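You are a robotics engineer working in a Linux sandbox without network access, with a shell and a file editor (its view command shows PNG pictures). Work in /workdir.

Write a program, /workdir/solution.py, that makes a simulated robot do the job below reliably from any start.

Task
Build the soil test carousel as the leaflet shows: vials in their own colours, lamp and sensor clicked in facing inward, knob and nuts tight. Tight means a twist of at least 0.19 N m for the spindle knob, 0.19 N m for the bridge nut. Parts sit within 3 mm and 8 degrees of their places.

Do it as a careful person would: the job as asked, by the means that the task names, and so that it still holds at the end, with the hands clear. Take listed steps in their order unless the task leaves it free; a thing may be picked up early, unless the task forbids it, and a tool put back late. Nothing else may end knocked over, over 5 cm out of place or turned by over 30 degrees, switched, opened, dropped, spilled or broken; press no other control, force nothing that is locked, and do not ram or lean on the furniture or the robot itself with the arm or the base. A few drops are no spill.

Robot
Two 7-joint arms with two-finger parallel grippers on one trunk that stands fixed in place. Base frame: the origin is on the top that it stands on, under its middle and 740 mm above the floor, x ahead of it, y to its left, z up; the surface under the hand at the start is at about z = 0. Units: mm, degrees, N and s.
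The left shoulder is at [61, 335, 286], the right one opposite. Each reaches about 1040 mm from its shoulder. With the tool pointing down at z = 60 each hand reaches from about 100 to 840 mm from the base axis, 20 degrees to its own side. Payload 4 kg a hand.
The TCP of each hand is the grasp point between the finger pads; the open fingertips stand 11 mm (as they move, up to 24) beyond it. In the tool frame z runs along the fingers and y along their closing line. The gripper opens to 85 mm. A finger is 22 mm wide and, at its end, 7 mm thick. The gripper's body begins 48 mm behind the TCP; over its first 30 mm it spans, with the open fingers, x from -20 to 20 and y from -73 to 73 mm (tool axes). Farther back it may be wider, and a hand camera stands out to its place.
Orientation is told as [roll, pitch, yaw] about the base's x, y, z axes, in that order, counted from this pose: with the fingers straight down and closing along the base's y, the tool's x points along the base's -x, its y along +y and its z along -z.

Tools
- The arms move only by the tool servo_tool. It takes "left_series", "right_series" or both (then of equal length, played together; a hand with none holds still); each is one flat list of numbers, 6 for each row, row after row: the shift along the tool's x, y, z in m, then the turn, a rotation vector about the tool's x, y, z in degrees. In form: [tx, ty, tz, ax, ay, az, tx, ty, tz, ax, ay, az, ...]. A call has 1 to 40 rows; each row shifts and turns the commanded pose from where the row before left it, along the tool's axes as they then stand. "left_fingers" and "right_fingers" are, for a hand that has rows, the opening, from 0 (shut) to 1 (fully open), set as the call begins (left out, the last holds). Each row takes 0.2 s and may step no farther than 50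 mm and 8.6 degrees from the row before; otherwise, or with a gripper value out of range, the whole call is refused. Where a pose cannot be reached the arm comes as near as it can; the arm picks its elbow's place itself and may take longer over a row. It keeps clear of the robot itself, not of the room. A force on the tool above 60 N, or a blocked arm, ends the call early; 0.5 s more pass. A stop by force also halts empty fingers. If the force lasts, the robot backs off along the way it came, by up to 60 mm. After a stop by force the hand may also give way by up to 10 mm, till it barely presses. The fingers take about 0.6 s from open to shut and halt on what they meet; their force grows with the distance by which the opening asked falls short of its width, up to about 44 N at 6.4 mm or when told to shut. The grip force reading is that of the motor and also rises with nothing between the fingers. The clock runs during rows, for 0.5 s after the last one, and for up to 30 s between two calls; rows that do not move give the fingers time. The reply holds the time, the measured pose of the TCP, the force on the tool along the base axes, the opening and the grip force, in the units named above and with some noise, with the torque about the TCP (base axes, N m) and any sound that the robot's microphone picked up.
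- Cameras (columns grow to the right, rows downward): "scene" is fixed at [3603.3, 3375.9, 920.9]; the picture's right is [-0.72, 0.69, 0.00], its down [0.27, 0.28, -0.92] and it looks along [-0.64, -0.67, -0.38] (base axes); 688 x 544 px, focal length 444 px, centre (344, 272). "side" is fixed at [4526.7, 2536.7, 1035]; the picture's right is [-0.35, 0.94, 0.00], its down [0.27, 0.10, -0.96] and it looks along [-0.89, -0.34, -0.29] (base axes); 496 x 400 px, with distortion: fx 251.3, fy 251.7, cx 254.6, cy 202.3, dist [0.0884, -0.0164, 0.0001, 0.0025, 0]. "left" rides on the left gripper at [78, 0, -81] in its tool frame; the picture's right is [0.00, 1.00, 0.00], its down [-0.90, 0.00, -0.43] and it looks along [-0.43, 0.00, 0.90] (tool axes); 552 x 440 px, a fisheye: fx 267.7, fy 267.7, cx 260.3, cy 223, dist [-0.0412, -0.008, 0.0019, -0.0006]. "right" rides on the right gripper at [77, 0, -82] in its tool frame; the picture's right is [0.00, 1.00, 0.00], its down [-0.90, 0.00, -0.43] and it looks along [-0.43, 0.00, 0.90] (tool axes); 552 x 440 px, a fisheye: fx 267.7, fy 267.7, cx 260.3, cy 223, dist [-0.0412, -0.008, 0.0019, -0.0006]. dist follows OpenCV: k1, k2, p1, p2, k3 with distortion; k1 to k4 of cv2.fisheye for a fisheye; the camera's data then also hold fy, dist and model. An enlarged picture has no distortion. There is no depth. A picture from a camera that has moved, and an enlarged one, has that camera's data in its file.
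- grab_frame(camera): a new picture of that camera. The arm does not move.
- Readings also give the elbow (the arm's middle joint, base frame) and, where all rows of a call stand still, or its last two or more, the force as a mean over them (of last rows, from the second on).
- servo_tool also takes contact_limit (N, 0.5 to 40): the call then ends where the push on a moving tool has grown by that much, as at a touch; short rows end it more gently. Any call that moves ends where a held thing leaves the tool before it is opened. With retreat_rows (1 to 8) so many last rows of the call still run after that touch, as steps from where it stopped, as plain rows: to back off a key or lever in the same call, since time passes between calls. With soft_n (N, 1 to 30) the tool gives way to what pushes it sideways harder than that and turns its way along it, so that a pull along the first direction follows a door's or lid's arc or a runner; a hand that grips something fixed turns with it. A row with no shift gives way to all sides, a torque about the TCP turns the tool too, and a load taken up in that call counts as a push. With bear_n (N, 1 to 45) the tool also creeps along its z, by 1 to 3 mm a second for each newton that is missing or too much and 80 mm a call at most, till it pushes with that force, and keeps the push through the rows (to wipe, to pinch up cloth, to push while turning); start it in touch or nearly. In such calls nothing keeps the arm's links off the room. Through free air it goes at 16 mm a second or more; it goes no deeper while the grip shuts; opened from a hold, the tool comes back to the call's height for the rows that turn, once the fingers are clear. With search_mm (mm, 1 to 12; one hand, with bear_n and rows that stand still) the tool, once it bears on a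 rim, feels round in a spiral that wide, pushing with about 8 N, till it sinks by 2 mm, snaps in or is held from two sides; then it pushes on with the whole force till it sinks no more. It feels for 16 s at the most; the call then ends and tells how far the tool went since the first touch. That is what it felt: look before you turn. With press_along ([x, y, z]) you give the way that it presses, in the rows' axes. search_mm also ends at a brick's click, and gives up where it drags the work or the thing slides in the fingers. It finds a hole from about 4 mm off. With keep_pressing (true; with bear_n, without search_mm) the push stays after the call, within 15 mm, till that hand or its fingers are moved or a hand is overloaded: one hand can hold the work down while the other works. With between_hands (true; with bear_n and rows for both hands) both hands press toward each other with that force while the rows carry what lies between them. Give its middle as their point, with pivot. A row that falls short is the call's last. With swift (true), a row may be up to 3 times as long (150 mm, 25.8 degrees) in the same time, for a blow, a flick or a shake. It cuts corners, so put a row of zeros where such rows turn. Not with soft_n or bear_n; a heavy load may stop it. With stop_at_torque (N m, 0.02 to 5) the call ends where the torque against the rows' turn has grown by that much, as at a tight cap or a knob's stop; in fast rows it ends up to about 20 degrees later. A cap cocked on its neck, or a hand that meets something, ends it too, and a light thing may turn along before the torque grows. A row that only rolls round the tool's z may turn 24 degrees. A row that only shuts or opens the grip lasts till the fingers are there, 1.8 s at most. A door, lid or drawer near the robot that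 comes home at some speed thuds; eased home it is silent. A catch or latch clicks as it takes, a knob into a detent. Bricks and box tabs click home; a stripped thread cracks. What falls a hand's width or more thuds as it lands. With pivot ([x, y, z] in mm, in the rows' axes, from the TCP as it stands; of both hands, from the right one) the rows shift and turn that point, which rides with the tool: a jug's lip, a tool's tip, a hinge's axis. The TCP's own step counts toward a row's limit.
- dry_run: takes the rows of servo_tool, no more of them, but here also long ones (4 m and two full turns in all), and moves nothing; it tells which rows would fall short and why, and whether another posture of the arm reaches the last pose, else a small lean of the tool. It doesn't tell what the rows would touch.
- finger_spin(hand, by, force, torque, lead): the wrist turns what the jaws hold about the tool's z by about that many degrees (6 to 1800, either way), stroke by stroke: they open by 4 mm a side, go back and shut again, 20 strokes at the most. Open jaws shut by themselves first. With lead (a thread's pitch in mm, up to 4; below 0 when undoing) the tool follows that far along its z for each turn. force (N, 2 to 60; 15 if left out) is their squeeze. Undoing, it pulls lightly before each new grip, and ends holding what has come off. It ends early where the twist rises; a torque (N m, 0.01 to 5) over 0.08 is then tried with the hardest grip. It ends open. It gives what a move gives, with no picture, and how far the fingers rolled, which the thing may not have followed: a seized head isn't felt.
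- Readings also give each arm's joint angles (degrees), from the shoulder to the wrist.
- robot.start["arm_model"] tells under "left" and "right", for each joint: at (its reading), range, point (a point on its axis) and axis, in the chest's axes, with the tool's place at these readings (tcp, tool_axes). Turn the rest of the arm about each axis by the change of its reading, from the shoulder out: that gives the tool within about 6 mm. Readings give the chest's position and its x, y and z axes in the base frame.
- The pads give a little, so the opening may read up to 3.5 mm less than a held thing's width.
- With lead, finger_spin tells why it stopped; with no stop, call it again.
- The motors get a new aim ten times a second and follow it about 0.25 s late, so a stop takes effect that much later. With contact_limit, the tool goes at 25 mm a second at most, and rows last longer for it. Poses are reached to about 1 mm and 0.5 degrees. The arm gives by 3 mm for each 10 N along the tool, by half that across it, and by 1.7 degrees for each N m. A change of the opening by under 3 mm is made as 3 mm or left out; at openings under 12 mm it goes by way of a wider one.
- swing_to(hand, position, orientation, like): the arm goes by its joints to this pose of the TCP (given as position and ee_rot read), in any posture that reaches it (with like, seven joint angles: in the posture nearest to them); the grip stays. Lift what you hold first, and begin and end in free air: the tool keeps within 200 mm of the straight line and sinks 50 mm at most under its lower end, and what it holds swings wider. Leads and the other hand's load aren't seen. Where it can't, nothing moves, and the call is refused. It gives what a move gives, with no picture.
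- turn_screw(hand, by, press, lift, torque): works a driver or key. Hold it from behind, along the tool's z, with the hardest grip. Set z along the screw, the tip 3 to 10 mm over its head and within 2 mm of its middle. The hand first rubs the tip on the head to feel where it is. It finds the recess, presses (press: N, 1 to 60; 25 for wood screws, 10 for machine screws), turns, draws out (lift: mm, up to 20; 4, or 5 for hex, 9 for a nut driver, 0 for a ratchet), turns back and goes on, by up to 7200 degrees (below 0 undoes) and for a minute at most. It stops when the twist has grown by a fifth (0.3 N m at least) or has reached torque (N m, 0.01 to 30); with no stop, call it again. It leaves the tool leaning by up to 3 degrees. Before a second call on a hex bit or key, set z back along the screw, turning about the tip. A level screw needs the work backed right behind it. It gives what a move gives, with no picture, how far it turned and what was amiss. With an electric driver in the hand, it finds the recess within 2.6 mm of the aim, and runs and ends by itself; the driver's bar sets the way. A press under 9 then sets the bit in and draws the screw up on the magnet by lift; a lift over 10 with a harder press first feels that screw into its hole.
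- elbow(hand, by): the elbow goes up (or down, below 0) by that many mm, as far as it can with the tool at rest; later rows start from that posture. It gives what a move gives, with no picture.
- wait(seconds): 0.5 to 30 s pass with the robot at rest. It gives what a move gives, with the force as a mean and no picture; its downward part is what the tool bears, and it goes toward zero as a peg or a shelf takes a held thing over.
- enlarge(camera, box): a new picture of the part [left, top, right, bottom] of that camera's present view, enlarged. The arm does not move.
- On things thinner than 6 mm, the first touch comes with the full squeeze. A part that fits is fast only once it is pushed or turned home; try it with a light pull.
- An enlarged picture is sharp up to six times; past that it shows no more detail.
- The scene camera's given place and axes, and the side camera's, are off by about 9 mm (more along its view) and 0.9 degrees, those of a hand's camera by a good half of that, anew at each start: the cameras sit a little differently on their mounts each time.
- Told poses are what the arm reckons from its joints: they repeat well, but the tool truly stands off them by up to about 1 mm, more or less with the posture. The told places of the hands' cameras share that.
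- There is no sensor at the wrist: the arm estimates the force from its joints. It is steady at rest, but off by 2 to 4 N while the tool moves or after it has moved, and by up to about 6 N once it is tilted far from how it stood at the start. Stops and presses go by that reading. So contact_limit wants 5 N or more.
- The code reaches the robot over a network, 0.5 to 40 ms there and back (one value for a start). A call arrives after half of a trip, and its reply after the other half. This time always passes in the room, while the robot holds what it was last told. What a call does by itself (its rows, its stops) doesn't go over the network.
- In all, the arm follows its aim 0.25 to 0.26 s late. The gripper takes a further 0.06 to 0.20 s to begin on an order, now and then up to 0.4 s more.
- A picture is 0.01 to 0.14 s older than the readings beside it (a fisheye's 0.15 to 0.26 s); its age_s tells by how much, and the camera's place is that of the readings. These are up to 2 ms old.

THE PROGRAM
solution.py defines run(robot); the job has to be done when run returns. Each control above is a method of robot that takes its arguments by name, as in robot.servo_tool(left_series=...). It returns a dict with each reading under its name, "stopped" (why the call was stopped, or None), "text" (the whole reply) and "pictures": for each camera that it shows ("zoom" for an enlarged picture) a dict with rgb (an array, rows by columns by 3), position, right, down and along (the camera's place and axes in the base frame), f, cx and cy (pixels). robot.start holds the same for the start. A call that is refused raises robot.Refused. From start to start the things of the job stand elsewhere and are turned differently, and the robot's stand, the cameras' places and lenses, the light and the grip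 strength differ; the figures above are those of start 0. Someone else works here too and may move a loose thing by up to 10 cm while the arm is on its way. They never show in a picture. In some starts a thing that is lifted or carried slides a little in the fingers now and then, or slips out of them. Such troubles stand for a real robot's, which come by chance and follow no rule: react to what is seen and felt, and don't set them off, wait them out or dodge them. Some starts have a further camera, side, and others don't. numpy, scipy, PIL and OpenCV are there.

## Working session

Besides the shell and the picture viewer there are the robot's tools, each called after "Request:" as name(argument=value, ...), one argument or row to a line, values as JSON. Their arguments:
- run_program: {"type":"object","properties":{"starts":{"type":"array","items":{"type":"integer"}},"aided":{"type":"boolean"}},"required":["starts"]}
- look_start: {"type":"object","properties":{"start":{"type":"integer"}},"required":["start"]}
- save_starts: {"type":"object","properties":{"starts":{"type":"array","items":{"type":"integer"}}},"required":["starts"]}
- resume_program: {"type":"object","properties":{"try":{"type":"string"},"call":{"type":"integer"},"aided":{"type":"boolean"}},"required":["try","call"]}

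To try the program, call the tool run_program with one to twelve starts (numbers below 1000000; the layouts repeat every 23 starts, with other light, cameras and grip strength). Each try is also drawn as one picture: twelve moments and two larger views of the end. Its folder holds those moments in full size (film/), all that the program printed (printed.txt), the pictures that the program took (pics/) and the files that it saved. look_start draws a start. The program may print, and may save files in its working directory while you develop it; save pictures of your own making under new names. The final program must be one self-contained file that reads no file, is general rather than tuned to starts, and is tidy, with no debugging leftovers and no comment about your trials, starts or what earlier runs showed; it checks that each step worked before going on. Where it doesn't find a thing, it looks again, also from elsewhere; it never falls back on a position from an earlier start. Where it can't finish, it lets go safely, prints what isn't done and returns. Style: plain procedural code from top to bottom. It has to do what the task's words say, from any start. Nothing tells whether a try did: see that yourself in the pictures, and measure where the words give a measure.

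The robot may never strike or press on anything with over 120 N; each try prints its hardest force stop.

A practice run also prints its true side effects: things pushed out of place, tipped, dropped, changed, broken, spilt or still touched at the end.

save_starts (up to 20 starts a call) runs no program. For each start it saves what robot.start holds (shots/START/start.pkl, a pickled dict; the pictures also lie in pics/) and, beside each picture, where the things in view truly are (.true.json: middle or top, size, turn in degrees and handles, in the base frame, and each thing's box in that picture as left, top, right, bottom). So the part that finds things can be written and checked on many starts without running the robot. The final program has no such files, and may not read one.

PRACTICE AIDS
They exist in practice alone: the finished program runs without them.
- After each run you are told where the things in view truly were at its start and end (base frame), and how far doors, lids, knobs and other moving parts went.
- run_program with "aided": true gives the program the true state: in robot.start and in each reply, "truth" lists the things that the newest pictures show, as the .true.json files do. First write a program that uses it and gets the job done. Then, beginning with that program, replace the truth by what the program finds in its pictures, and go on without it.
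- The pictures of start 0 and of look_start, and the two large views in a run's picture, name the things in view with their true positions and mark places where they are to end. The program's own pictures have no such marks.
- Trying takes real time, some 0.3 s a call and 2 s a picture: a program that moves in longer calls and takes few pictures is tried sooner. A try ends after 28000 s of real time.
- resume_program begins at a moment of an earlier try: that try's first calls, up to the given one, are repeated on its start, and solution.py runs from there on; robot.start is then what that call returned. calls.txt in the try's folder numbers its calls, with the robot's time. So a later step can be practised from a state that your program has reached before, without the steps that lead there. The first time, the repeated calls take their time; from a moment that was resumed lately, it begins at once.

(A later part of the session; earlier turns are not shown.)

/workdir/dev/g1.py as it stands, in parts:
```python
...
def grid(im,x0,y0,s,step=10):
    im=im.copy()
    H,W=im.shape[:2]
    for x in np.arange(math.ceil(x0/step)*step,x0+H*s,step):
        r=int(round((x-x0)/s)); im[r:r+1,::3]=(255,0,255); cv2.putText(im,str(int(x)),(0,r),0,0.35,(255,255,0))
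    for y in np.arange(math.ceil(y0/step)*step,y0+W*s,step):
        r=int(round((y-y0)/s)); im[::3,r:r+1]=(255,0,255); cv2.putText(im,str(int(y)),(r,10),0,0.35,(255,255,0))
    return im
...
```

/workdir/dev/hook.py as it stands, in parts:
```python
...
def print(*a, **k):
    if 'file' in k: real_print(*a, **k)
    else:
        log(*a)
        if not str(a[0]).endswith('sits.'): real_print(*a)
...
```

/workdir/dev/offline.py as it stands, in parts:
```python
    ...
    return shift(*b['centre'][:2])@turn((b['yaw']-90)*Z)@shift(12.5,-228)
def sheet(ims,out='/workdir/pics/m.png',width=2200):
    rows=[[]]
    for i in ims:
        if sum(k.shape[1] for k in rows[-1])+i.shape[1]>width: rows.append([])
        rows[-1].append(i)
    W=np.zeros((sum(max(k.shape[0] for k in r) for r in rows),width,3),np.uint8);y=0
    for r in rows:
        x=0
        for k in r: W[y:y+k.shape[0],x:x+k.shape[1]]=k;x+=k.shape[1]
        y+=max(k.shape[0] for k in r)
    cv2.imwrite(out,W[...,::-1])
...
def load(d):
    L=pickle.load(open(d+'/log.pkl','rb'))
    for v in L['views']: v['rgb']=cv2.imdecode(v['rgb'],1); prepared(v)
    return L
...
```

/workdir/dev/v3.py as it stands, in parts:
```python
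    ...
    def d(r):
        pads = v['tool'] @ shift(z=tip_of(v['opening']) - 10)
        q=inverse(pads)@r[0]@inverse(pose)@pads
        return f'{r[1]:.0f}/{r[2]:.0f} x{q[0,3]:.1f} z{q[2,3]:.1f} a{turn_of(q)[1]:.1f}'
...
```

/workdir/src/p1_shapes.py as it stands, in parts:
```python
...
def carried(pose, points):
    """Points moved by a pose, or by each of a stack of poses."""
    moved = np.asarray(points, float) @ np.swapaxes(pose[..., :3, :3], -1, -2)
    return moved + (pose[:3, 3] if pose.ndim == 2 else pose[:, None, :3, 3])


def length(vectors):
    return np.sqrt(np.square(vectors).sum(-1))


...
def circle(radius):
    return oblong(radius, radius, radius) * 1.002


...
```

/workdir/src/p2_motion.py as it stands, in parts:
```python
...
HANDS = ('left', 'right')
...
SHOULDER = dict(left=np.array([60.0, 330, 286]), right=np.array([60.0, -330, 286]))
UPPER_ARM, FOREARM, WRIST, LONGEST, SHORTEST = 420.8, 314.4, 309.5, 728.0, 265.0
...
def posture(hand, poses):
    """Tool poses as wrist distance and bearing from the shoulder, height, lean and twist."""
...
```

```bash
cd /workdir; cat src/p6_plan.py; cat dev/e2.py; cat dev/mk.sh
```

```text
# ---------------------------------------------------------------- choosing a grasp and a goal

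VIALS = [f'{colour} vial' for colour in RING_ANGLE]
STEPS = [['bearing'], ['carousel'], ['knob'], VIALS, ['lamp'], ['sensor'], ['spacer 1', 'spacer 2'],
         ['bridge'], ['nut 1', 'nut 2'], ['funnel']]
SEATS = {  # what a part goes on, and its pose there
    'bearing': ('plate', shift(z=PLATE_TOP)), 'carousel': ('plate', shift(z=38)), 'knob': ('plate', shift(z=86)),
    **{f'{colour} vial': ('carousel', ring_place(colour) @ shift(z=3.7)) for colour in RING_ANGLE},
    'lamp': ('plate', shift(*SOCKET * [1, -1], 27)), 'sensor': ('plate', shift(*SOCKET, 27) @ turn(180 * Z)),
    'spacer 1': ('plate', shift(*POST * [1, -1], PLATE_TOP)), 'spacer 2': ('plate', shift(*POST, PLATE_TOP)),
    'bridge': ('plate', shift(POST[0], 0, 107)),
    'nut 1': ('plate', shift(*POST * [1, -1], 115)), 'nut 2': ('plate', shift(*POST, 115)),
    'funnel': ('bridge', shift(z=-8))}
SLANTS = [0] + [sign * slant for slant in (10, 20, 30, 38, 45, 52, 60, 75, 90, 105, 120, 135) for sign in (1, -1)]

WIDE, NARROW = 15, 8   # how much wider than a part the fingers open

built = {'plate'}   # the plate and the parts that sit on it
fastened = set()    # the parts that have taken the whole twist or push


def seat_of(name):
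    base, pose = SEATS[name]
    return (places[base] if base in built else seat_of(base)) @ pose


def alikes(form, pose, flips=True):
    """The poses in which a part is as good as in the given one."""
    if form['round']:
        lowest = pose[2, :2]
        pose = pose @ turn(math.degrees(math.atan2(lowest[1], lowest[0])) * Z)
    centre = shift(*form['centre'])
    spins = range(0, 360, 15) if form['round'] else (0, 180) if form['flips'] else (0,)
    return np.array([pose @ centre @ flip @ turn(spin * Z) @ inverse(centre)
                     for flip in ([STILL, FLIP] if flips and form['flips'] else [STILL]) for spin in spins])


@functools.cache
def grasps_of(name):
    """Tool poses in a part's frame that hold it, the widths held, and what each costs in firmness."""
    form, grasps = shapes[name], []
    bodies = [piece['planes'] for piece in form['solids'] if piece['shown'] == 'all']
    for low, high, width, ways, frame in form['grips']:
        hand, tip = hand_shape(round(width + 2)), tip_of(width)
        points = np.vstack([hand['fingers'][::2], hand['body'][hand['body'][:, 2] > -70]])
        line = carried(frame, np.arange(low + 0.5, high)[:, None] * Z)
        heights = np.arange(max(high - 6, (low + high) / 2), low, -12)
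        for way, slant in itertools.product(ways, SLANTS):
            axes = turn(way * Z) @ turn(slant * Y) @ FLIP
            asides = (-6, 0, 6) if len(heights) == 1 and abs(slant) > 15 else (0,)
            for height, aside, depth in itertools.product(heights, asides, (10, 7, 4, 2, 0, -2)):
                pose = frame @ shift(z=height) @ axes @ shift(aside, 0, depth - tip)
                x, _, z = carried(inverse(pose), line).T
                touch = line[(np.abs(x) < 10) & (z < tip - 1) & (z > tip - 37)]
                if len(touch) >= 4 and all(
                        (carried(pose, points) @ planes[:, :3].T - planes[:, 3]).max(1).min() > 0 for planes in bodies):
                    lever, endwise = length(touch.mean(0) - form['centre']), abs(frame[2, 1])
                    grasps.append((pose, round(width), 5 / len(touch) + lever / 100 + abs(aside) / 20 + endwise))
    return [np.array(column) for column in zip(*grasps)]


def backed_off(poses, distance):
    """Tool poses moved as nearly upward as they can go without moving along the closing line."""
    closing, moved = poses[..., :3, 1], poses.copy()
    moved[..., :3, 3] += distance * unit(Z - closing * closing[..., 2:])
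    return moved


def burden(hand, poses, openings, rise, maps):
    """How awkward and crowded each tool pose is, with the way up from it; infinite where the hand has no room."""
    costs = np.maximum(strain(hand, poses), strain(hand, shift(z=rise) @ poses))
    costs[np.abs(poses[:, 2, 1]) > 0.6] = np.inf
    for barred in state[hand]['barred']:
        alike = (poses[:, :3, :3] * barred[:3, :3]).sum((1, 2)) > 2.95
        costs[alike & (length(poses[:, :3, 3] - barred[:3, 3]) < 50)] = np.inf
    for opening in np.unique(openings):
        form = hand_shape(int(opening))
        for points, tops, margin, distance, penalty in [
                (form['fingers'], maps[0], 1.5, 0, np.inf), (form['body'], maps[1], 2.5, 0, np.inf),
                (form['fingers'], maps[0], 1.5, 25, np.inf), (form['fingers'], maps[1], 1.5, 0, 0.6),
                (form['body'][::4], maps[2], 2.5, 0, 0.3)]:
            alive = np.flatnonzero(np.isfinite(costs) & (openings == opening))
            for some in np.array_split(alive, len(alive) // 200 + 1):
                costs[some[sunk(carried(backed_off(poses[some], distance), points), tops) > -margin]] += penalty
    return costs


def picks(hand, name, maps):
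    """For each grasp, the cheapest way to take a part where it lies: cost, tool pose and opening."""
    grasps, widths, firmness = grasps_of(name)
    poses = alikes(shapes[name], places[name])[:, None] @ grasps
    costs = np.array([burden(hand, poses.reshape(-1, 4, 4), np.tile(widths + play, len(poses)), 60, maps) + extra
                      for play, extra in [(WIDE, 0), (NARROW, 0.7)]]).reshape(-1, len(grasps))
    narrow, twin = np.divmod(costs.argmin(0), len(poses))
    return (costs.min(0) + firmness + 0.3 * state[hand]['parked'], poses[twin, np.arange(len(grasps))],
            widths + np.where(narrow, NARROW, WIDE))


def clear_height(name, pose):
    """How far a part has to rise from a pose to be over what is there."""
    form = shapes[name]
    return max(0.0, sunk(carried(pose, np.vstack([form['skin'][:, 0], form['corners']])), height_maps(name)[0]))


def suits_seat(form, grasps):
    """Which grasps are upright enough, and for a screw also central enough, to seat a part with."""
    central = length(carried(grasps, [[0, 0, 15]])[:, 0, :2]) < 1.5
    return (angle_between(grasps[:, :3, 2], -Z) < form['slant']) & (central | (not form['screw']))


def cheapest(hand, grasps, widths, costs, goals, extras, rise, maps):
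    """The cheapest pair of a grasp and a goal for a hand: its cost, the grasp's number and the goal."""
    usable = np.flatnonzero(np.isfinite(costs))
    poses = (goals @ grasps[usable, None]).reshape(-1, 4, 4)
    given = (costs[usable, None] + extras).ravel()
    least = given + strain(hand, poses)
    order = np.argsort(least)[:min(6000, np.isfinite(least).sum())]
    best = (np.inf, None, None)
    for some in np.array_split(order, len(order) // 200 + 1):
        if not len(some) or least[some[0]] > best[0] - 0.2:
            break
        totals = given[some] + burden(hand, poses[some], widths[usable[some // len(goals)]] + NARROW, rise, maps)
        if totals.min() < best[0]:
            grasp, goal = divmod(some[totals.argmin()], len(goals))
            best = (totals.min(), usable[grasp], goals[goal])
    return best


def free_spots(radius, maps):
    """Places on the mat with room for a part, well apart, and a cost for little room."""
    spots = carried(places['board'], [[x, y, MAT_TOP] for x in range(-130, 160, 10) for y in range(-340, 341, 10)])
    rooms = cv2.distanceTransform(np.uint8(np.abs(maps[0] - MAT_TOP) < 0.5), cv2.DIST_L2, 5)
    rooms = rooms[tuple((spots[:, :2] - MAP_CORNER).astype(int).T)] - radius
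    chosen, costs = [], []
    while rooms.max() > 8 and len(chosen) < 14:
        chosen.append(spots[rooms.argmax()])
        costs.append(max(0, 1 - rooms.max() / 35))
        rooms[length(spots - chosen[-1]) < 70] = 0
    return chosen, np.array(costs)


def onward_grasps(hand, name, upright, maps):
    """How a hand would take a part up again from its rest: one grasp for each way of the tool, with its cost."""
    form, (grasps, widths, firmness) = shapes[name], grasps_of(name)
    if upright:
        suited, seat = np.flatnonzero(suits_seat(form, grasps)), seat_of(name)
        poses = (alikes(form, seat, False)[:, None] @ grasps[suited]).reshape(-1, 4, 4)
        costs = burden(hand, poses, np.resize(widths[suited] + NARROW, len(poses)), clear_height(name, seat) + 15, maps)
        costs = costs.reshape(-1, len(suited)).min(0) + firmness[suited]
        order = np.argsort(costs)
    else:
        suited = np.flatnonzero(np.abs(angle_between(grasps[:, :3, 2], -Z) - 45) < 1)
        costs, order = np.full(len(suited), 5), np.argsort(-firmness[suited])
    firsts = order[np.unique(grasps[suited[order], :3, :3].round(2) + 0.0, axis=0, return_index=True)[1]]
    return [(grasps[suited[k]], widths[suited[k]], costs[k]) for k in firsts if np.isfinite(costs[k])]


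def resting_goals(name, upright, maps):
    """Poses in which a part may be set down, and what it will cost to go on from each."""
    form = shapes[name]
    turns = [turn(yaw * Z) for yaw in range(0, 360, 15)] if upright else [
        turn(yaw * Z) @ turn(90 * way) for yaw in range(0, 360, 30) for way in (X, Y, -X, -Y)]
    turns = np.array(turns) @ shift(*-form['centre'])
    corners = carried(turns, form['corners'])
    turns[:, 2, 3] -= corners[..., 2].min(1)
    spots, costs = free_spots(length(corners[..., :2]).max(), maps)
    goals = np.array([shift(*spot) @ turns for spot in spots]).reshape(-1, 4, 4)
    onward = np.full(len(goals), np.inf)
    for hand in HANDS:
        for grasp, width, cost in onward_grasps(hand, name, upright, maps):
            poses = goals @ grasp
            worth = np.flatnonzero((np.abs(poses[:, 2, 1]) < 0.1) & (strain(hand, poses) + cost < onward))
            then = burden(hand, poses[worth], np.full(len(worth), width + WIDE), 70, maps) + cost
            onward[worth] = np.minimum(onward[worth], then)
    onward = onward.reshape(len(spots), len(turns))
    if form['round']:
        onward = np.where(turns[:, :3, 2] @ turns[:, :3, 2].T > 0.99, onward[:, None], np.inf).min(2)
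    return goals, (onward + costs[:, None]).ravel() + 2.5


def best_goal(name, grasps, widths, costs, maps, to_seat):
    """Where a part should go next, given each hand's costs of the grasps; None where it can go nowhere."""
    form, best = shapes[name], dict(cost=np.inf)
    for kind, least in [('seat', 0), ('upright', 3.5), ('lying', 9)][not to_seat:]:
        if best['cost'] < least:
            break
        if kind == 'seat':
            goals, rise = alikes(form, seat_of(name), False), clear_height(name, seat_of(name)) + 15
            extras, unfit = np.zeros(len(goals)), np.where(suits_seat(form, grasps), 0, np.inf)
        else:
            (goals, extras), rise, unfit = resting_goals(name, kind == 'upright', maps), 20, 0
        for hand in costs:
            cost, number, goal = cheapest(hand, grasps, widths, costs[hand] + unfit, goals, extras, rise, maps)
            if cost < best['cost']:
                best = dict(cost=cost, kind=kind, hand=hand, number=number, goal=goal, rise=rise)
    return best if np.isfinite(best['cost']) else None


def best_move(name, to_seat=True, without=()):
    """How to take a part and where to bring it, as if some things were not there; None where there is no way."""
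    maps, (grasps, widths, _) = height_maps(name, *without), grasps_of(name)
    ways = {hand: picks(hand, name, maps) for hand in HANDS}
    move = best_goal(name, grasps, widths, {hand: ways[hand][0] for hand in HANDS}, maps, to_seat)
    if move:
        _, tool, opening = (column[move['number']] for column in ways[move['hand']])
        move.update(name=name, grasp=grasps[move['number']], width=int(widths[move['number']]), tool=tool, opening=int(opening))
    return move
def run(robot):
    prepare(robot); out=[]; rng=np.random.default_rng(1)
    for hand,n in (('left',520),('right',260)):
        park(OTHER[hand]); state[hand]['parked']=False
        glide(hand,route(hand,tool_pose([400,SHOULDER[hand][1]*.6,200],0)),45)
        k=0
        while k<n:
            r=rng.uniform(70,190); b=rng.uniform(-90,80); at=SHOULDER['left']*[1,1,0]+turn(b*Z)[:3,0]*r+rng.uniform(15,45)*Z
            lean=turn(rng.uniform(0,360)*Z)[:2,0]*rng.uniform(0 if hand=='right' else 15,75)
            tool=tool_pose(at,rng.uniform(0,360),lean); st=posture(hand,tool)
            w=tool[:3,3]-WRIST*tool[:3,2]-SHOULDER[hand]
            if not(235<length(w)<728 and st[0]>130 and abs(st[5])<160 and abs(st[1])<140 and abs(tool[2,1])<.75): continue
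            k+=1
            poses=route(hand,shift(z=60)@tool)
            samples=[poses[i] for i in np.unique(np.linspace(0,len(poses)-1,14).round().astype(int))]
            rows=rows_through(state[hand]['aim'],[*samples,tool],4000,170)
            try: t=robot.dry_run(**{f'{hand}_series':[float(v) for row in rows for v in row]})['text']
            except robot.Refused as e: t='refused '+str(e)
            out.append((hand,tool,len(rows),t))
    pickle.dump(out,open('probe.pkl','wb'))
#!/bin/bash
# usage: mk.sh [extra python lines]
cd /workdir; cat src/p*.py dev/hook.py > solution.py; for l in "$@"; do echo "$l" >> solution.py; done; python -m py_compile solution.py && wc -l solution.py
```

```bash
cd /workdir; cat src/p7_track.py src/p8_hands.py src/p9_run.py
```

```text
# ---------------------------------------------------------------- keeping track of the parts

PLAINEST_FIRST = ['carousel', 'funnel', 'lamp', 'sensor', 'bridge', *VIALS, 'knob', 'bearing',
                  'nut 1', 'nut 2', 'spacer 1', 'spacer 2']


def centre_of(name):
    return carried(places[name], shapes[name]['centre'])


def moved(name, before):
    """Whether a part is no longer where it was."""
    form = shapes[name]
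    return length(centre_of(name) - carried(before, form['centre'])) > 2 or unlike(form, places[name], before) > 5


def over_seat(name, point, within):
    return length((point - seat_of(name)[:3, 3])[:2]) < within


def across_kit(point):
    return carried(inverse(places['board']), point)[1]


def sweep(centres, half, distance, count=2, hands=HANDS):
    """Views of each of the places from several sides."""
    views = []
    for centre in centres:
        seen = []
        for _ in range(count):
            view = look(hands, centre, half, distance, seen)
            seen += [view] if view else []
        views += seen
    return views


def follow_plate(views):
    """Measures the plate again, which may have slid with all that is on it."""
    before = places['plate']
    after, borne, count = fitted(shapes['plate'], before, views, scene('plate', 'surroundings'),
                                 (4, 3, 2, 1.5, 1, 0.7), (1, 1, 0.001, 0.001, 0.001, 0.3))
    if borne > 0.3 * count:
        for name in built:
            places[name] = after @ inverse(before) @ places[name]


def examine(name):
    """Measures a part from close by and tells whether it is there; if not, its place is forgotten."""
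    form, pose, views, seen = shapes[name], places.pop(name), [], False
    places[name] = pose
    for number in range(4):
        centre, way = carried(pose, form['centre']), pose[:3, :3] @ form['telltale']
        wish = (lambda eye: 2 - 2 * abs(unit(eye - centre) @ way)) if number > 1 else None
        view = look(HANDS, centre, form['radius'] + 22, 205, views, wish)
        views += [view] if view else []
        if len(views) < 2:
            continue
        if length((centre - places['plate'][:3, 3])[:2]) < 100:
            follow_plate(views)
        for view in views:
            account_for(view, scene(name), True)
        found, (colour, edges), lead = search(name, [centre], views, pose)
        expected = found is not None and over_seat(name, carried(found, form['centre']), 5)
        seen = colour > 0.15 and edges > 0.38 or expected and edges > 0.31
        if seen:
            pose = found
        if seen and lead > 6 and length(carried(pose, form['centre']) - centre) < 15 or not seen and number > 1:
            break
    places[name] = pose
    if not seen:
        del places[name]
    return seen


def find(names, near=None):
    """Looks for the parts that have no known place, farther and farther; tells whether all have one now."""
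    rounds = [([near], 170, 300)] if near is not None else []
    for stations, half, distance in [([(35, y) for y in range(-360, 361, 180)], 215, 340),
                                     ([(x, y) for y in range(-480, 481, 160) for x in (-80, 140)], 160, 290)]:
        rounds.append((carried(places['board'], [(*station, 20) for station in stations]), half, distance))
    for centres, half, distance in rounds:
        missing = [name for name in PLAINEST_FIRST if name in names and name not in places]
        if not missing:
            break
        views = sweep(centres, half, distance, 2 if len(centres) > 1 else 3)
        for view in views:
            account_for(view, scene(), True)
        for name in missing:
            pose = search(name, candidates(shapes[name], views, places['board'] @ shift(25), (250, 580)), views)[0]
            if pose is not None:
                places[name] = pose
                for view in views:
                    account_for(view, [(shapes[name], pose)])
        del views
        for name in sorted(set(missing) & set(places), key=lambda name: -across_kit(centre_of(name))):
            examine(name)
    return all(name in places for name in names)


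def find_again(name):
    """Measures a part anew, and looks for it where it is no longer at its place."""
    centre = centre_of(name)
    if examine(name):
        return True
    if over_seat(name, centre, 15):
        places[name] = seat_of(name)
        examine(name)
    return find([name], centre)


def settle_kit(kit):
    """Learns each camera's colours and mount on a kit near that pose; tells whether the plate is there."""
    places.update(board=kit, plate=kit, surroundings=kit)
    views = []
    for hand in HANDS:
        own = sweep([carried(kit, [0, 0, PLATE_TOP])], 120, 240, 5, [hand])
        own += sweep([carried(kit, [35, y, 20]) for y in (-180, 180)], 215, 340, 1, [hand])
        if len(own) < 3:
            return False
        state[hand].update(mount=STILL, colours=colour_tables(own))
        views += own
    calibrate(views)
    _, borne, count = fitted(shapes['plate'], places['plate'], views, scene('plate'), (1, 0.7))
    return borne > 0.35 * count


def find_kit():
    """Finds the board and the plate, with more wide pictures where the first do not do; tells whether it did."""
    views = [state[hand]['lens'] for hand in HANDS]
    for ahead, aside in [(350, 100), (450, 350), (550, 0), (300, 450)]:
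        kit, match = kit_guess(views)
        if match > 0.25 and settle_kit(kit):
            return True
        for hand, side in zip(HANDS, (1, -1)):
            if travel(hand, tool_pose([ahead, aside * side, 400], 90 * side), OPEN):
                views.append(view_of(hand, state['robot'].grab_frame(camera=hand)['pictures'][hand]))
    return False


# ---------------------------------------------------------------- taking

def holding(hand, width):
    return -4 < reading(hand, 'width') - width < 3


def bar(hand, pose):
    """Notes that the arm could not take up a pose."""
    state[hand]['barred'].append(pose)


def feel_way(hand, goal, step, limit):
    """Moves toward the goal until the tool meets something; gives the distance that is left."""
    left = np.inf
    for _ in range(8):
        glide(hand, [goal], step, contact_limit=limit)
        before, left = left, apart(goal, told(hand))[0]
        if not state['reply']['stopped'] or left > before - 0.7:
            break
    return left


def let_go(hand, width):
    """Opens the fingers a little and draws the hand up."""
    glide(hand, [], opening=min(OPEN, max(width + NARROW, reading(hand, 'width'))), rest=4)
    glide(hand, [backed_off(state[hand]['aim'], 25)], 8)


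def drift_of(hand, name):
    """How far from its known place the hand over a part sees it; None where it does not see it."""
    form = shapes[name]
    view = snap(hand, centre_of(name), form['radius'] + 12)
    seen, borne, count = fitted(form, places[name], [view], scene(name, 'surroundings'), slack=(2, 2, 0.1, 0.5, 0.5, 1))
    drift = carried(seen, form['centre']) - centre_of(name)
    return drift * [1, 1, 0] if borne > 0.35 * count and length(drift) < 3.5 else None


def reach_for(move):
    """Brings the open fingers round a part; tells whether they are."""
    hand, name, tool = move['hand'], move['name'], move['tool']
    top = carried(places[name], shapes[name]['corners'])[:, 2].max()
    tips = carried(backed_off(tool, 25), hand_shape(move['opening'])['fingers'])[:, 2].min()
    over = shift(z=max(0, top + 20 - tips)) @ backed_off(tool, 25)
    if not travel(hand, over, move['opening'], onward=[tool]):
        bar(hand, tool)
        return False
    drift = drift_of(hand, name)
    if drift is None:
        before, drift = places[name], np.zeros(3)
        if not find_again(name) or moved(name, before) or not travel(hand, over, move['opening']):
            return False
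    tool = shift(*drift) @ tool
    if feel_way(hand, backed_off(tool, 25), 10, 10) > 3 or feel_way(hand, tool, 4, 8) > 3:
        glide(hand, [backed_off(state[hand]['aim'], 25)], 8)
        bar(hand, tool)
        find_again(name)
        return False
    settle(hand, tool, [0, 0, tip_of(move['width'])])
    return True


def close_on(move):
    """Shuts the fingers on a part; where they do not hold it as meant, lets go and looks."""
    hand = move['hand']
    glide(hand, [], opening=0, rest=5)
    if holding(hand, move['width']):
        return True
    let_go(hand, move['opening'] - NARROW)
    find_again(move['name'])
    return False


def measured_grasp(hand, name, grasp):
    """How the hand really holds a part, which may have slid or swung between the pads."""
    form, tool = shapes[name], told(hand)
    pose = tool @ inverse(grasp)
    view = snap(hand, carried(pose, form['centre']), form['radius'] + 15)
    pads = tool @ shift(z=tip_of(view['opening']) - 10)

    def merit(fit):
        slide, swing = apart(pads, fit[0] @ inverse(pose) @ pads)
        return fit[1] - 0.3 * fit[2] - 0.5 * slide - 0.15 * swing

    starts = []
    for angle in range(-32, 33, 4):
        swung = pads @ turn(angle * Y) @ inverse(pads) @ pose
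        edges = visible_edges(view, form, swung, [])
        for x, z in itertools.product(np.arange(-4.5, 5, 1.5), range(-4, 13, 4)) if len(edges[0]) else ():
            start = shift(*tool[:3, :3] @ [x, 0, z]) @ swung
            _, _, misses, strengths, _ = edge_misses(view, start, edges, 1.5)
            starts.append((start, np.sqrt(strengths) @ np.exp(-misses ** 2), len(misses)))
    firm = fitted(form, pose, [view], [], (2, 1.5, 1, 0.7), (0.5, 0.2, 0.15, 0.3, 0.5, 0.3), tool)
    slid = max([firm] + [fitted(form, start[0], [view], [], (1.5, 1, 0.7, 0.7), (2, 0.2, 2, 0.3, 3, 0.3), tool)
                         for start in sorted(starts, key=merit)[-8:]], key=merit)
    return inverse(slid[0] if merit(slid) > merit(firm) + 2 + 0.03 * firm[2] else firm[0]) @ tool


# ---------------------------------------------------------------- putting

TIGHT = 0.3      # N m
FIRM_PUSH = 50   # N
PROBES = 1.7 * np.array([(0, 0), (1, 0), (-1, 0), (0, 1), (0, -1), (2, 0), (-2, 0),
                         (1, 1), (-1, 1), (-1, -1), (1, -1), (3, 0), (-3, 0)])


def seen_goal(hand, name, grasp, goal, rise):
    """The part's seat as the hand over it sees it."""
    form, base = shapes[name], SEATS[name][0]
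    view = snap(hand, goal[:3, 3] + (rise - 15) * Z / 2, form['radius'] + 45)
    others = [*scene(base, 'surroundings'), (form, told(hand) @ inverse(grasp))]
    seen, borne, count = fitted(shapes[base], places[base], [view], others, slack=(1.5, 1.5, 0.1, 0.02, 0.02, 0.3))
    return seen @ inverse(places[base]) @ goal if borne > 0.3 * count else goal


def insert(hand, name, grasp, goal, rise):
    """Lowers a part into its seat, feeling round where it meets the rim; tells whether it went in."""
    form, foot = shapes[name], inverse(grasp)[:3, 3]
    tool = seen_goal(hand, name, grasp, goal, rise) @ grasp
    height, rim = rise - 10, rise - 15
    for probe in PROBES:
        aside = shift(*(tool[:3, :2] @ probe * [1, 1, 0]))
        glide(hand, [shift(z=height) @ aside @ tool], 6, rest=1)
        settle(hand, shift(z=height) @ aside @ tool, foot)
        feel_way(hand, shift(z=form['proud'] - 4 - height) @ state[hand]['aim'], 2, 7)
        height = carried(told(hand), foot)[2] - goal[2, 3]
        if height < form['proud'] + 1.6:
            return True
        if height < max(rim / 2, rim - 14):
            feel_way(hand, shift(z=-1 - height) @ state[hand]['aim'], 2, 12)
            return True
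        height += 3.5
        if feel_way(hand, shift(z=3.5) @ state[hand]['aim'], 2, 7) > 2.5:
            return True
    return feel_way(hand, shift(z=rise - height) @ state[hand]['aim'], 4, 7) > 3


def set_down(hand, name, grasp, goal, rise):
    """Lowers a part until it stands on the mat; tells whether it does."""
    tool = goal @ grasp
    glide(hand, [shift(z=rise) @ tool, shift(z=8) @ tool], 6, rest=1)
    if feel_way(hand, shift(z=-4) @ tool, 1, 5) < 10:
        return True
    bar(hand, tool)
    glide(hand, [shift(z=rise) @ tool], 6)
    return False


def tighten(hand, name):
    """Screws down what is between the fingers, until it twice in a row takes the whole twist."""
    firm = 0
    for _ in range(8):
        state['reply'] = state['robot'].finger_spin(hand=hand, by=1800, force=15, torque=TIGHT, lead=1.0)
        state[hand]['aim'] = told(hand)
        firm = firm + 1 if 'torque asked' in (state['reply']['stopped'] or '') else 0
        if firm == 2:
            fastened.add(name)
            return


def deliver(move):
    """Carries the part in the hand to its seat, or else to a rest, and lets it go there.

    Tells whether it stayed in the hand until then.
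    """
    hand, name, grasp, width = move['hand'], move['name'], move['grasp'], move['width']
    form, to_seat = shapes[name], True
    for _ in range(8):
        goal, rise = move['goal'], move['rise']
        load = carried(inverse(grasp), np.vstack([form['corners'], form['skin'][::5, 0]]))
        arrived = travel(hand, shift(z=rise) @ goal @ grasp, load=[load], onward=[goal @ grasp])
        glide(hand, [], rest=2)
        if reading(hand, 'width') < 4:
            return False
        planned, grasp = grasp, measured_grasp(hand, name, grasp)
        slide, swing = apart(planned, grasp)
        if not arrived:
            bar(hand, goal @ planned)
        elif move['kind'] == 'seat' and not holding(hand, width):
            to_seat = False
        elif slide < 3 and swing < 3:
            if (insert if move['kind'] == 'seat' else set_down)(hand, name, grasp, goal, rise):
                break
            to_seat = to_seat and move['kind'] != 'seat'
        move = best_goal(name, grasp[None], np.array([width]), {hand: np.zeros(1)}, height_maps(), to_seat) or move
    else:
        feel_way(hand, shift(z=-200) @ state[hand]['aim'], 3, 7)
    places[name] = told(hand) @ inverse(grasp)
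    if form['screw'] and started(name):
        tighten(hand, name)
        places[name] = seat_of(name)
    let_go(hand, width)
    return True


def carry_out(move):
    """Takes a part, brings it to its goal and looks how it sits there."""
    hand, name = move['hand'], move['name']
    if not reach_for(move) or not close_on(move):
        return
    del places[name]
    fastened.discard(name)
    glide(hand, [backed_off(state[hand]['aim'], 25)], 6)
    if reading(hand, 'width') > 4 and deliver(move):
        find_again(name)
    else:
        find([name], told(hand)[:3, 3] * [1, 1, 0] + 20 * Z)


def press_home(name):
    """Pushes a part that has started in its seat all the way in, with the fingertips on its top."""
    form, rise = shapes[name], misfit(name)[2] + 12
    end = carried(seat_of(name), form['corners'].max(0) * Z) + tip_of(form['press']) * Z
    poses = np.array([tool_pose(end, heading) for heading in range(0, 360, 15)])
    costs = np.array([burden(hand, poses, np.full(len(poses), form['press'] + NARROW), rise, height_maps(name))
                      + 0.3 * state[hand]['parked'] for hand in HANDS])
    side, number = divmod(costs.argmin(), len(poses))
    hand, over = HANDS[side], shift(z=rise) @ poses[number]
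    if np.isinf(costs.min()) or not travel(hand, over, form['press'], onward=[poses[number]]):
        bar(hand, poses[number])
        return
    settle(hand, over)
    idle = reading(hand, 'ft_force')
    feel_way(hand, shift(z=-20) @ state[hand]['aim'], 2, 7)
    for _ in range(30):
        force = reading(hand, 'ft_force') - idle
        if force[2] > FIRM_PUSH or 'snap' in state['reply']['text']:
            fastened.add(name)
            break
        if told(hand)[2, 3] < end[2] - 3:
            break
        aside = 0.08 * force[:2] + 0.5 * (end - told(hand)[:3, 3])[:2]
        down = min(8, 1 + 0.25 * (FIRM_PUSH - force[2]))
        glide(hand, [shift(*aside, -down) @ state[hand]['aim']], 3, rest=2, loaded=True)
    glide(hand, [shift(z=-rise) @ over, over], 8)
    places[name] = seat_of(name)
    find_again(name)


def retighten(name):
    """Screws down a part that stands loose on its thread."""
    move = best_move(name)
    if move and move['kind'] == 'seat' and reach_for(move):
        tighten(move['hand'], name)
        let_go(move['hand'], move['width'])
        places[name] = seat_of(name)
        find_again(name)


# ---------------------------------------------------------------- the steps

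def misfit(name):
    """A part's pose, as like its seat as may be, and how far it is from that: aside, above and in angle."""
    form, seat = shapes[name], seat_of(name)
    pose = min(alikes(form, places[name]), key=lambda pose: apart(pose, seat)[1])
    offset = carried(pose, form['centre']) - carried(seat, form['centre'])
    return pose, length(offset[:2]), offset[2], unlike(form, pose, seat)


def started(name):
    """Whether a part that has to be screwed down or pressed home stands in its seat, ready for that."""
    _, aside, above, angle = misfit(name)
    return aside < 4 and -3 < above < shapes[name]['proud'] + 3 and angle < 10 and shapes[name]['proud'] > 0


def sits(name):
    _, aside, above, angle = misfit(name)
    return aside < 2.8 and abs(above) < 2.2 and angle < 6 and (name in fastened or not shapes[name]['proud'])


def next_move(names):
    """The easiest move for one of the parts, or else one that takes a neighbour out of the way."""
    moves = []
    for name in names:
        moves += filter(None, [best_move(name)])
        if moves and moves[-1]['cost'] < 1:
            break
    if moves:
        return min(moves, key=lambda move: move['cost'])
    loose = [name for name in places if name in SEATS and name not in built and name != names[0]]
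    loose = sorted((length(centre_of(name) - centre_of(names[0])) - shapes[name]['radius'], name) for name in loose)
    near = [name for distance, name in loose if distance < 110]
    near.sort(key=lambda name: best_move(names[0], without=[name]) is None)
    return next(filter(None, (best_move(name, to_seat=False) for name in near)), None)


def do_step(names):
    """Seats the parts of one step of the leaflet; tells whether all of them sit."""
    for _ in range(10 + 4 * len(names)):
        if not find(names):
            return False
        for name in names:
            if name not in built and sits(name):
                places[name] = misfit(name)[0]
                built.add(name)
                print(f'The {name} sits.')
        left = [name for name in names if name not in built]
        if not left:
            return True
        loose = next(filter(started, left), None)
        if loose:
            (retighten if shapes[loose]['screw'] else press_home)(loose)
        elif move := next_move(left):
            carry_out(move)
        else:
            find_again(left[0])
    return False


# ---------------------------------------------------------------- the job

def prepare(robot):
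    state.update(robot=robot, reply=robot.start)
    for hand in HANDS:
        state[hand] = dict(mount=STILL, aim=told(hand), parked=False, balked=0, barred=[])
        state[hand]['lens'] = view_of(hand, robot.start['pictures'][hand])
    shapes.update(board=board_shape(), plate=plate_shape(), surroundings=surroundings_shape(), robot=robot_shape(),
                  bearing=bearing_shape(), carousel=carousel_shape(), knob=nut_shape('red'), bridge=bridge_shape(),
                  lamp=module_shape('yellow'), sensor=module_shape('teal'), funnel=funnel_shape())
    places['robot'] = STILL
    shapes.update({f'{colour} vial': vial_shape(colour) for colour in RING_ANGLE})
    for number in (1, 2):
        shapes.update({f'spacer {number}': spacer_shape(), f'nut {number}': nut_shape('black')})


def sort_pairs():
    """Gives each of two like parts the post on its own side."""
    for first, second in [('spacer 1', 'spacer 2'), ('nut 1', 'nut 2')]:
        if first in places and second in places and across_kit(centre_of(first)) > across_kit(centre_of(second)):
            places[first], places[second] = places[second], places[first]


def run(robot):
    prepare(robot)
    if find_kit():
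        find(list(SEATS))
        sort_pairs()
        for step in STEPS:
            if not do_step(step):
                break
    for hand in HANDS:
        park(hand)
    undone = [name for name in SEATS if name not in built]
    print('Not done: ' + ', '.join(undone) + '.' if undone else 'The carousel is built.')
```

```bash
cd /workdir; cat > dev/a1.py <<'E'
import sys,pickle,re,collections
exec(open('src/p1_shapes.py').read()+open('src/p2_motion.py').read())
out=pickle.load(open('runs/021_start56/probe.pkl','rb'))
c=collections.Counter()
for h,t,n,tx in out: c[h,re.sub(r'[-\d.]+','#',tx)[:200]]+=1
for k,v in c.most_common(14): print(v,k)
print(out[0][3]);print([o[3] for o in out if 'body' in o[3]][:3])
E
python dev/a1.py
```

```text
403 ('left', 'every row is in reach')
113 ('right', 'every row is in reach')
54 ('left', "left hand would fall short: row #, # (row #: the arm would meet the robot's body; short by # mm and # degrees; no clear posture reaches the last pose from here; it does with the tool turned by [#, #, ")
47 ('right', 'right hand would fall short: row #, # (row #: the arm would meet the other arm; short by # mm and # degrees; no clear posture reaches the last pose from here; it does with the tool turned by [#, #, #]')
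29 ('left', "left hand would fall short: row #, # (row #: the arm would meet the robot's body; short by # mm and # degrees; no clear posture reaches the last pose from here)")
21 ('right', 'right hand would fall short: row #, #, # (row #: the arm would meet the other arm; short by # mm and # degrees; no clear posture reaches the last pose from here)')
19 ('right', 'right hand would fall short: row #, # (row #: the arm would meet the other arm; short by # mm and # degrees; no clear posture reaches the last pose from here)')
16 ('right', 'right hand would fall short: row #, #, #, # (row #: the arm would meet the other arm; short by # mm and # degrees; no clear posture reaches the last pose from here)')
15 ('right', 'right hand would fall short: row #, #, # (row #: the arm would meet the other arm; short by # mm and # degrees; no clear posture reaches the last pose from here; it does with the tool turned by [#, #,')
6 ('right', 'right hand would fall short: row #, #, #, #, # (row #: the arm would meet the other arm; short by # mm and # degrees; no clear posture reaches the last pose from here)')
5 ('right', 'right hand would fall short: row #, #, #, # (row #: the arm would meet the other arm; short by # mm and # degrees; no clear posture reaches the last pose from here; it does with the tool turned by [#,')
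4 ('left', "left hand would fall short: row #, # (row #: the arm would meet the robot's body; short by # mm and # degrees; another posture of the arm reaches the last pose)")
4 ('left', "left hand would fall short: row # (row #: the arm would meet the robot's body; short by # mm and # degrees; no clear posture reaches the last pose from here; it does with the tool turned by [#, #, #] ")
4 ('right', "right hand would fall short: row # (row #: the arm would meet the robot's body; short by # mm and # degrees; no clear posture reaches the last pose from here; it does with the tool turned by [#, #, #]")
every row is in reach
["left hand would fall short: row 13, 14 (row 13: the arm would meet the robot's body; short by 91.0 mm and 2.0 degrees; no clear posture reaches the last pose from here; it does with the tool turned by [-7.0, 6.0, -12.0] degrees about the base axes)", "left hand would fall short: row 13, 14 (row 13: the arm would meet the robot's body; short by 126.0 mm and 4.0 degrees; no clear posture reaches the last pose from here; it does with the tool turned by [-4.0, -6.0, -13.0] degrees about the base axes)", "left hand would fall short: row 12, 13, 14 (row 12: the arm would meet the robot's body; short by 10.0 mm and 1.0 degrees; no clear posture reaches the last pose from here; it does with the tool turned by [5.0, -12.0, -8.0] degrees about the base axes)"]
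```

```bash
cd /workdir; cat > dev/a1.py <<'E'
import sys,pickle,re,collections
exec(open('src/p1_shapes.py').read()+open('src/p2_motion.py').read())
import matplotlib; matplotlib.use('Agg'); import matplotlib.pyplot as plt
out=pickle.load(open('runs/021_start56/probe.pkl','rb'))
fig,ax=plt.subplots(2,3,figsize=(16,10))
for row,hand in enumerate(HANDS):
    o=[x for x in out if x[0]==hand]
    P=np.array([x[1] for x in o]); 
    col=np.array(['g' if 'every' in x[3] else 'r' if 'body' in x[3] else 'b' if 'other arm' in x[3] else 'k' for x in o])
    z=P[:,:3,2]; wr=P[:,:3,3]-WRIST*z-SHOULDER[hand]; st=posture(hand,P)
    d=lambda p:length((carried(P,[p])[:,0]-SHOULDER['left'])[:,:2])
    axis=np.min([d([0,0,-t]) for t in range(40,200,20)],0)
    cam=d([78,0,-120])
    ax[row,0].scatter(axis,cam,c=col,s=12); ax[row,0].set_xlabel('axis 40..200'); ax[row,0].set_ylabel('cam')
    ax[row,1].scatter(length(wr),st[:,0],c=col,s=12); ax[row,1].set_xlabel('span'); ax[row,1].set_ylabel('dist')
    ax[row,2].scatter(wr[:,0],wr[:,1],c=col,s=12)
    for a in ax[row]: a.grid()
plt.tight_layout(); plt.savefig('pics/m.png',dpi=80)
E
python dev/a1.py || echo nomat
```

```text
nomatTraceback (most recent call last):
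  File "/workdir/dev/a1.py", line 3, in <module>
    import matplotlib; matplotlib.use('Agg'); import matplotlib.pyplot as plt
    ^^^^^^^^^^^^^^^^^
ModuleNotFoundError: No module named 'matplotlib'
```

View /workdir/pics/m.png

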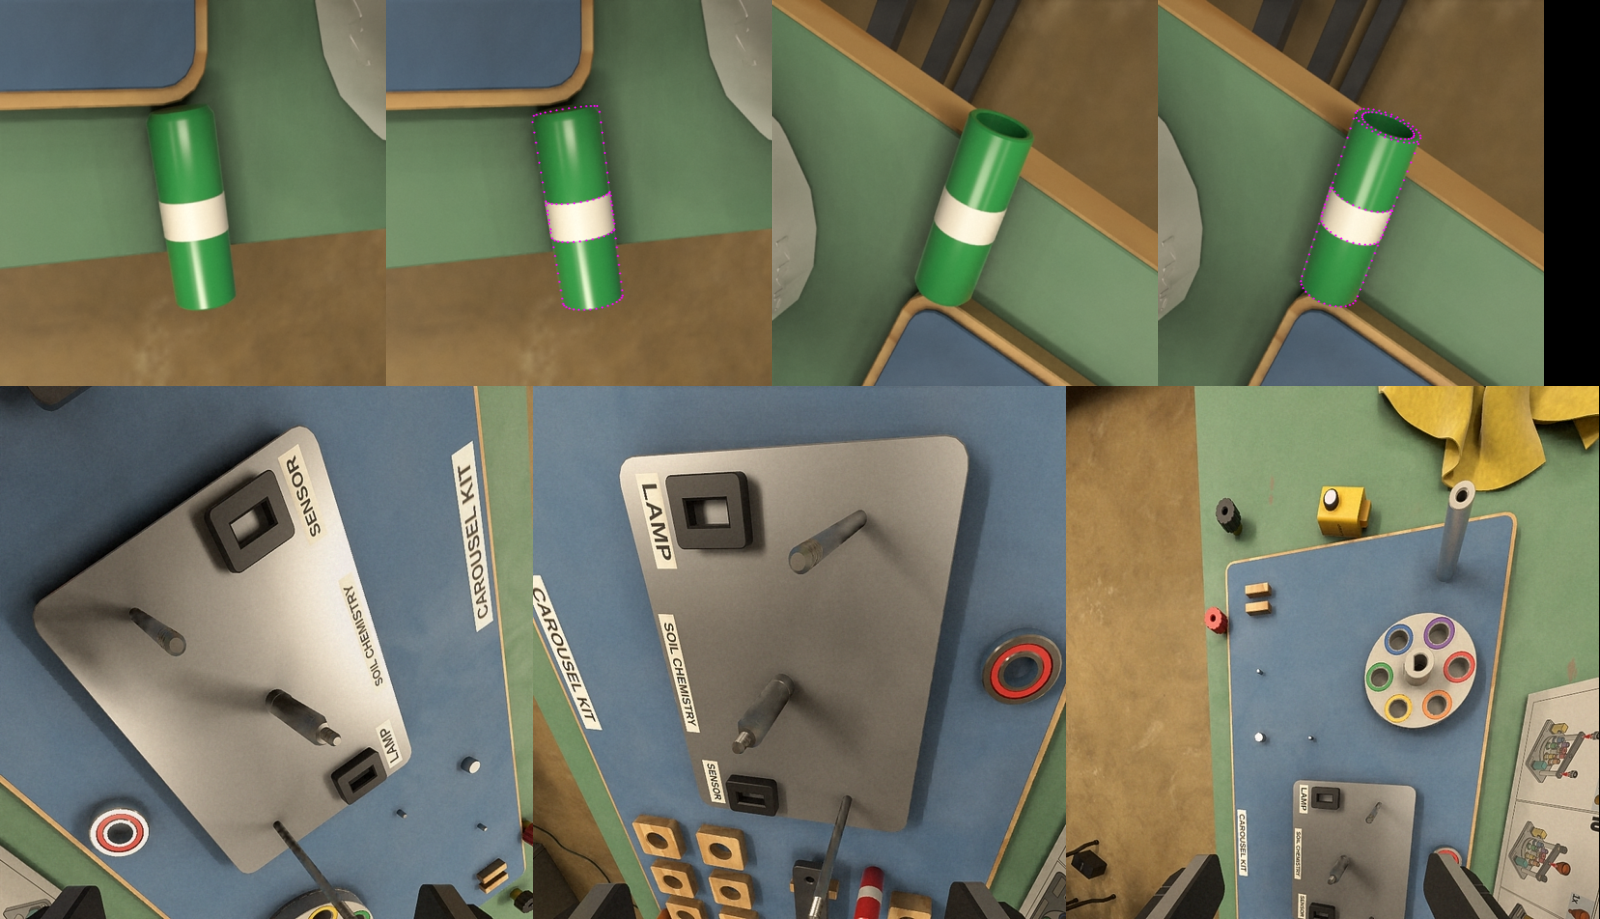

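```bash
cd /workdir; cat > dev/plot.py <<'E'
import cv2,numpy as np
C=dict(g=(0,160,0),r=(0,0,255),b=(255,0,0),k=(0,0,0))
def scatter(x,y,col,title,step=50,size=480):
    im=np.full((size,size,3),255,np.uint8); x0,x1,y0,y1=min(x)-5,max(x)+5,min(y)-5,max(y)+5
    f=lambda a,b:(int((a-x0)/(x1-x0)*size),int(size-(b-y0)/(y1-y0)*size))
    for v in np.arange(np.ceil(x0/step)*step,x1,step): cv2.line(im,f(v,y0),f(v,y1),(220,220,220)); cv2.putText(im,str(int(v)),(f(v,y0)[0],size-4),0,.4,(0,0,0))
    for v in np.arange(np.ceil(y0/step)*step,y1,step): cv2.line(im,f(x0,v),f(x1,v),(220,220,220)); cv2.putText(im,str(int(v)),(0,f(x0,v)[1]),0,.4,(0,0,0))
    for a,b,c in zip(x,y,col): cv2.circle(im,f(a,b),3,C[c],-1)
    cv2.putText(im,title,(40,16),0,.5,(0,0,0)); cv2.rectangle(im,(0,0),(size-1,size-1),(0,0,0)); return im
E
cat > dev/a1.py <<'E'
import sys,pickle,re,collections
exec(open('src/p1_shapes.py').read()+open('src/p2_motion.py').read())
from plot import scatter
out=pickle.load(open('runs/021_start56/probe.pkl','rb'))
rows=[]
for row,hand in enumerate(HANDS):
    o=[x for x in out if x[0]==hand]
    P=np.array([x[1] for x in o]); 
    col=np.array(['g' if 'every' in x[3] else 'r' if 'body' in x[3] else 'b' if 'other arm' in x[3] else 'k' for x in o])
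    z=P[:,:3,2]; wr=P[:,:3,3]-WRIST*z-SHOULDER[hand]; st=posture(hand,P)
    d=lambda p:length((carried(P,[p])[:,0]-SHOULDER['left'])[:,:2])
    axis=np.min([d([0,0,-t]) for t in range(40,200,20)],0)
    cam=d([78,0,-120])
    rows.append(np.hstack([scatter(axis,cam,col,'axis40..200 / cam'),scatter(length(wr),st[:,0],col,'span/dist'),scatter(wr[:,0],wr[:,1],col,'wrist',100)]))
cv2.imwrite('pics/m.png',np.vstack(rows))
E
python dev/a1.py
```

```text
(no output)
```

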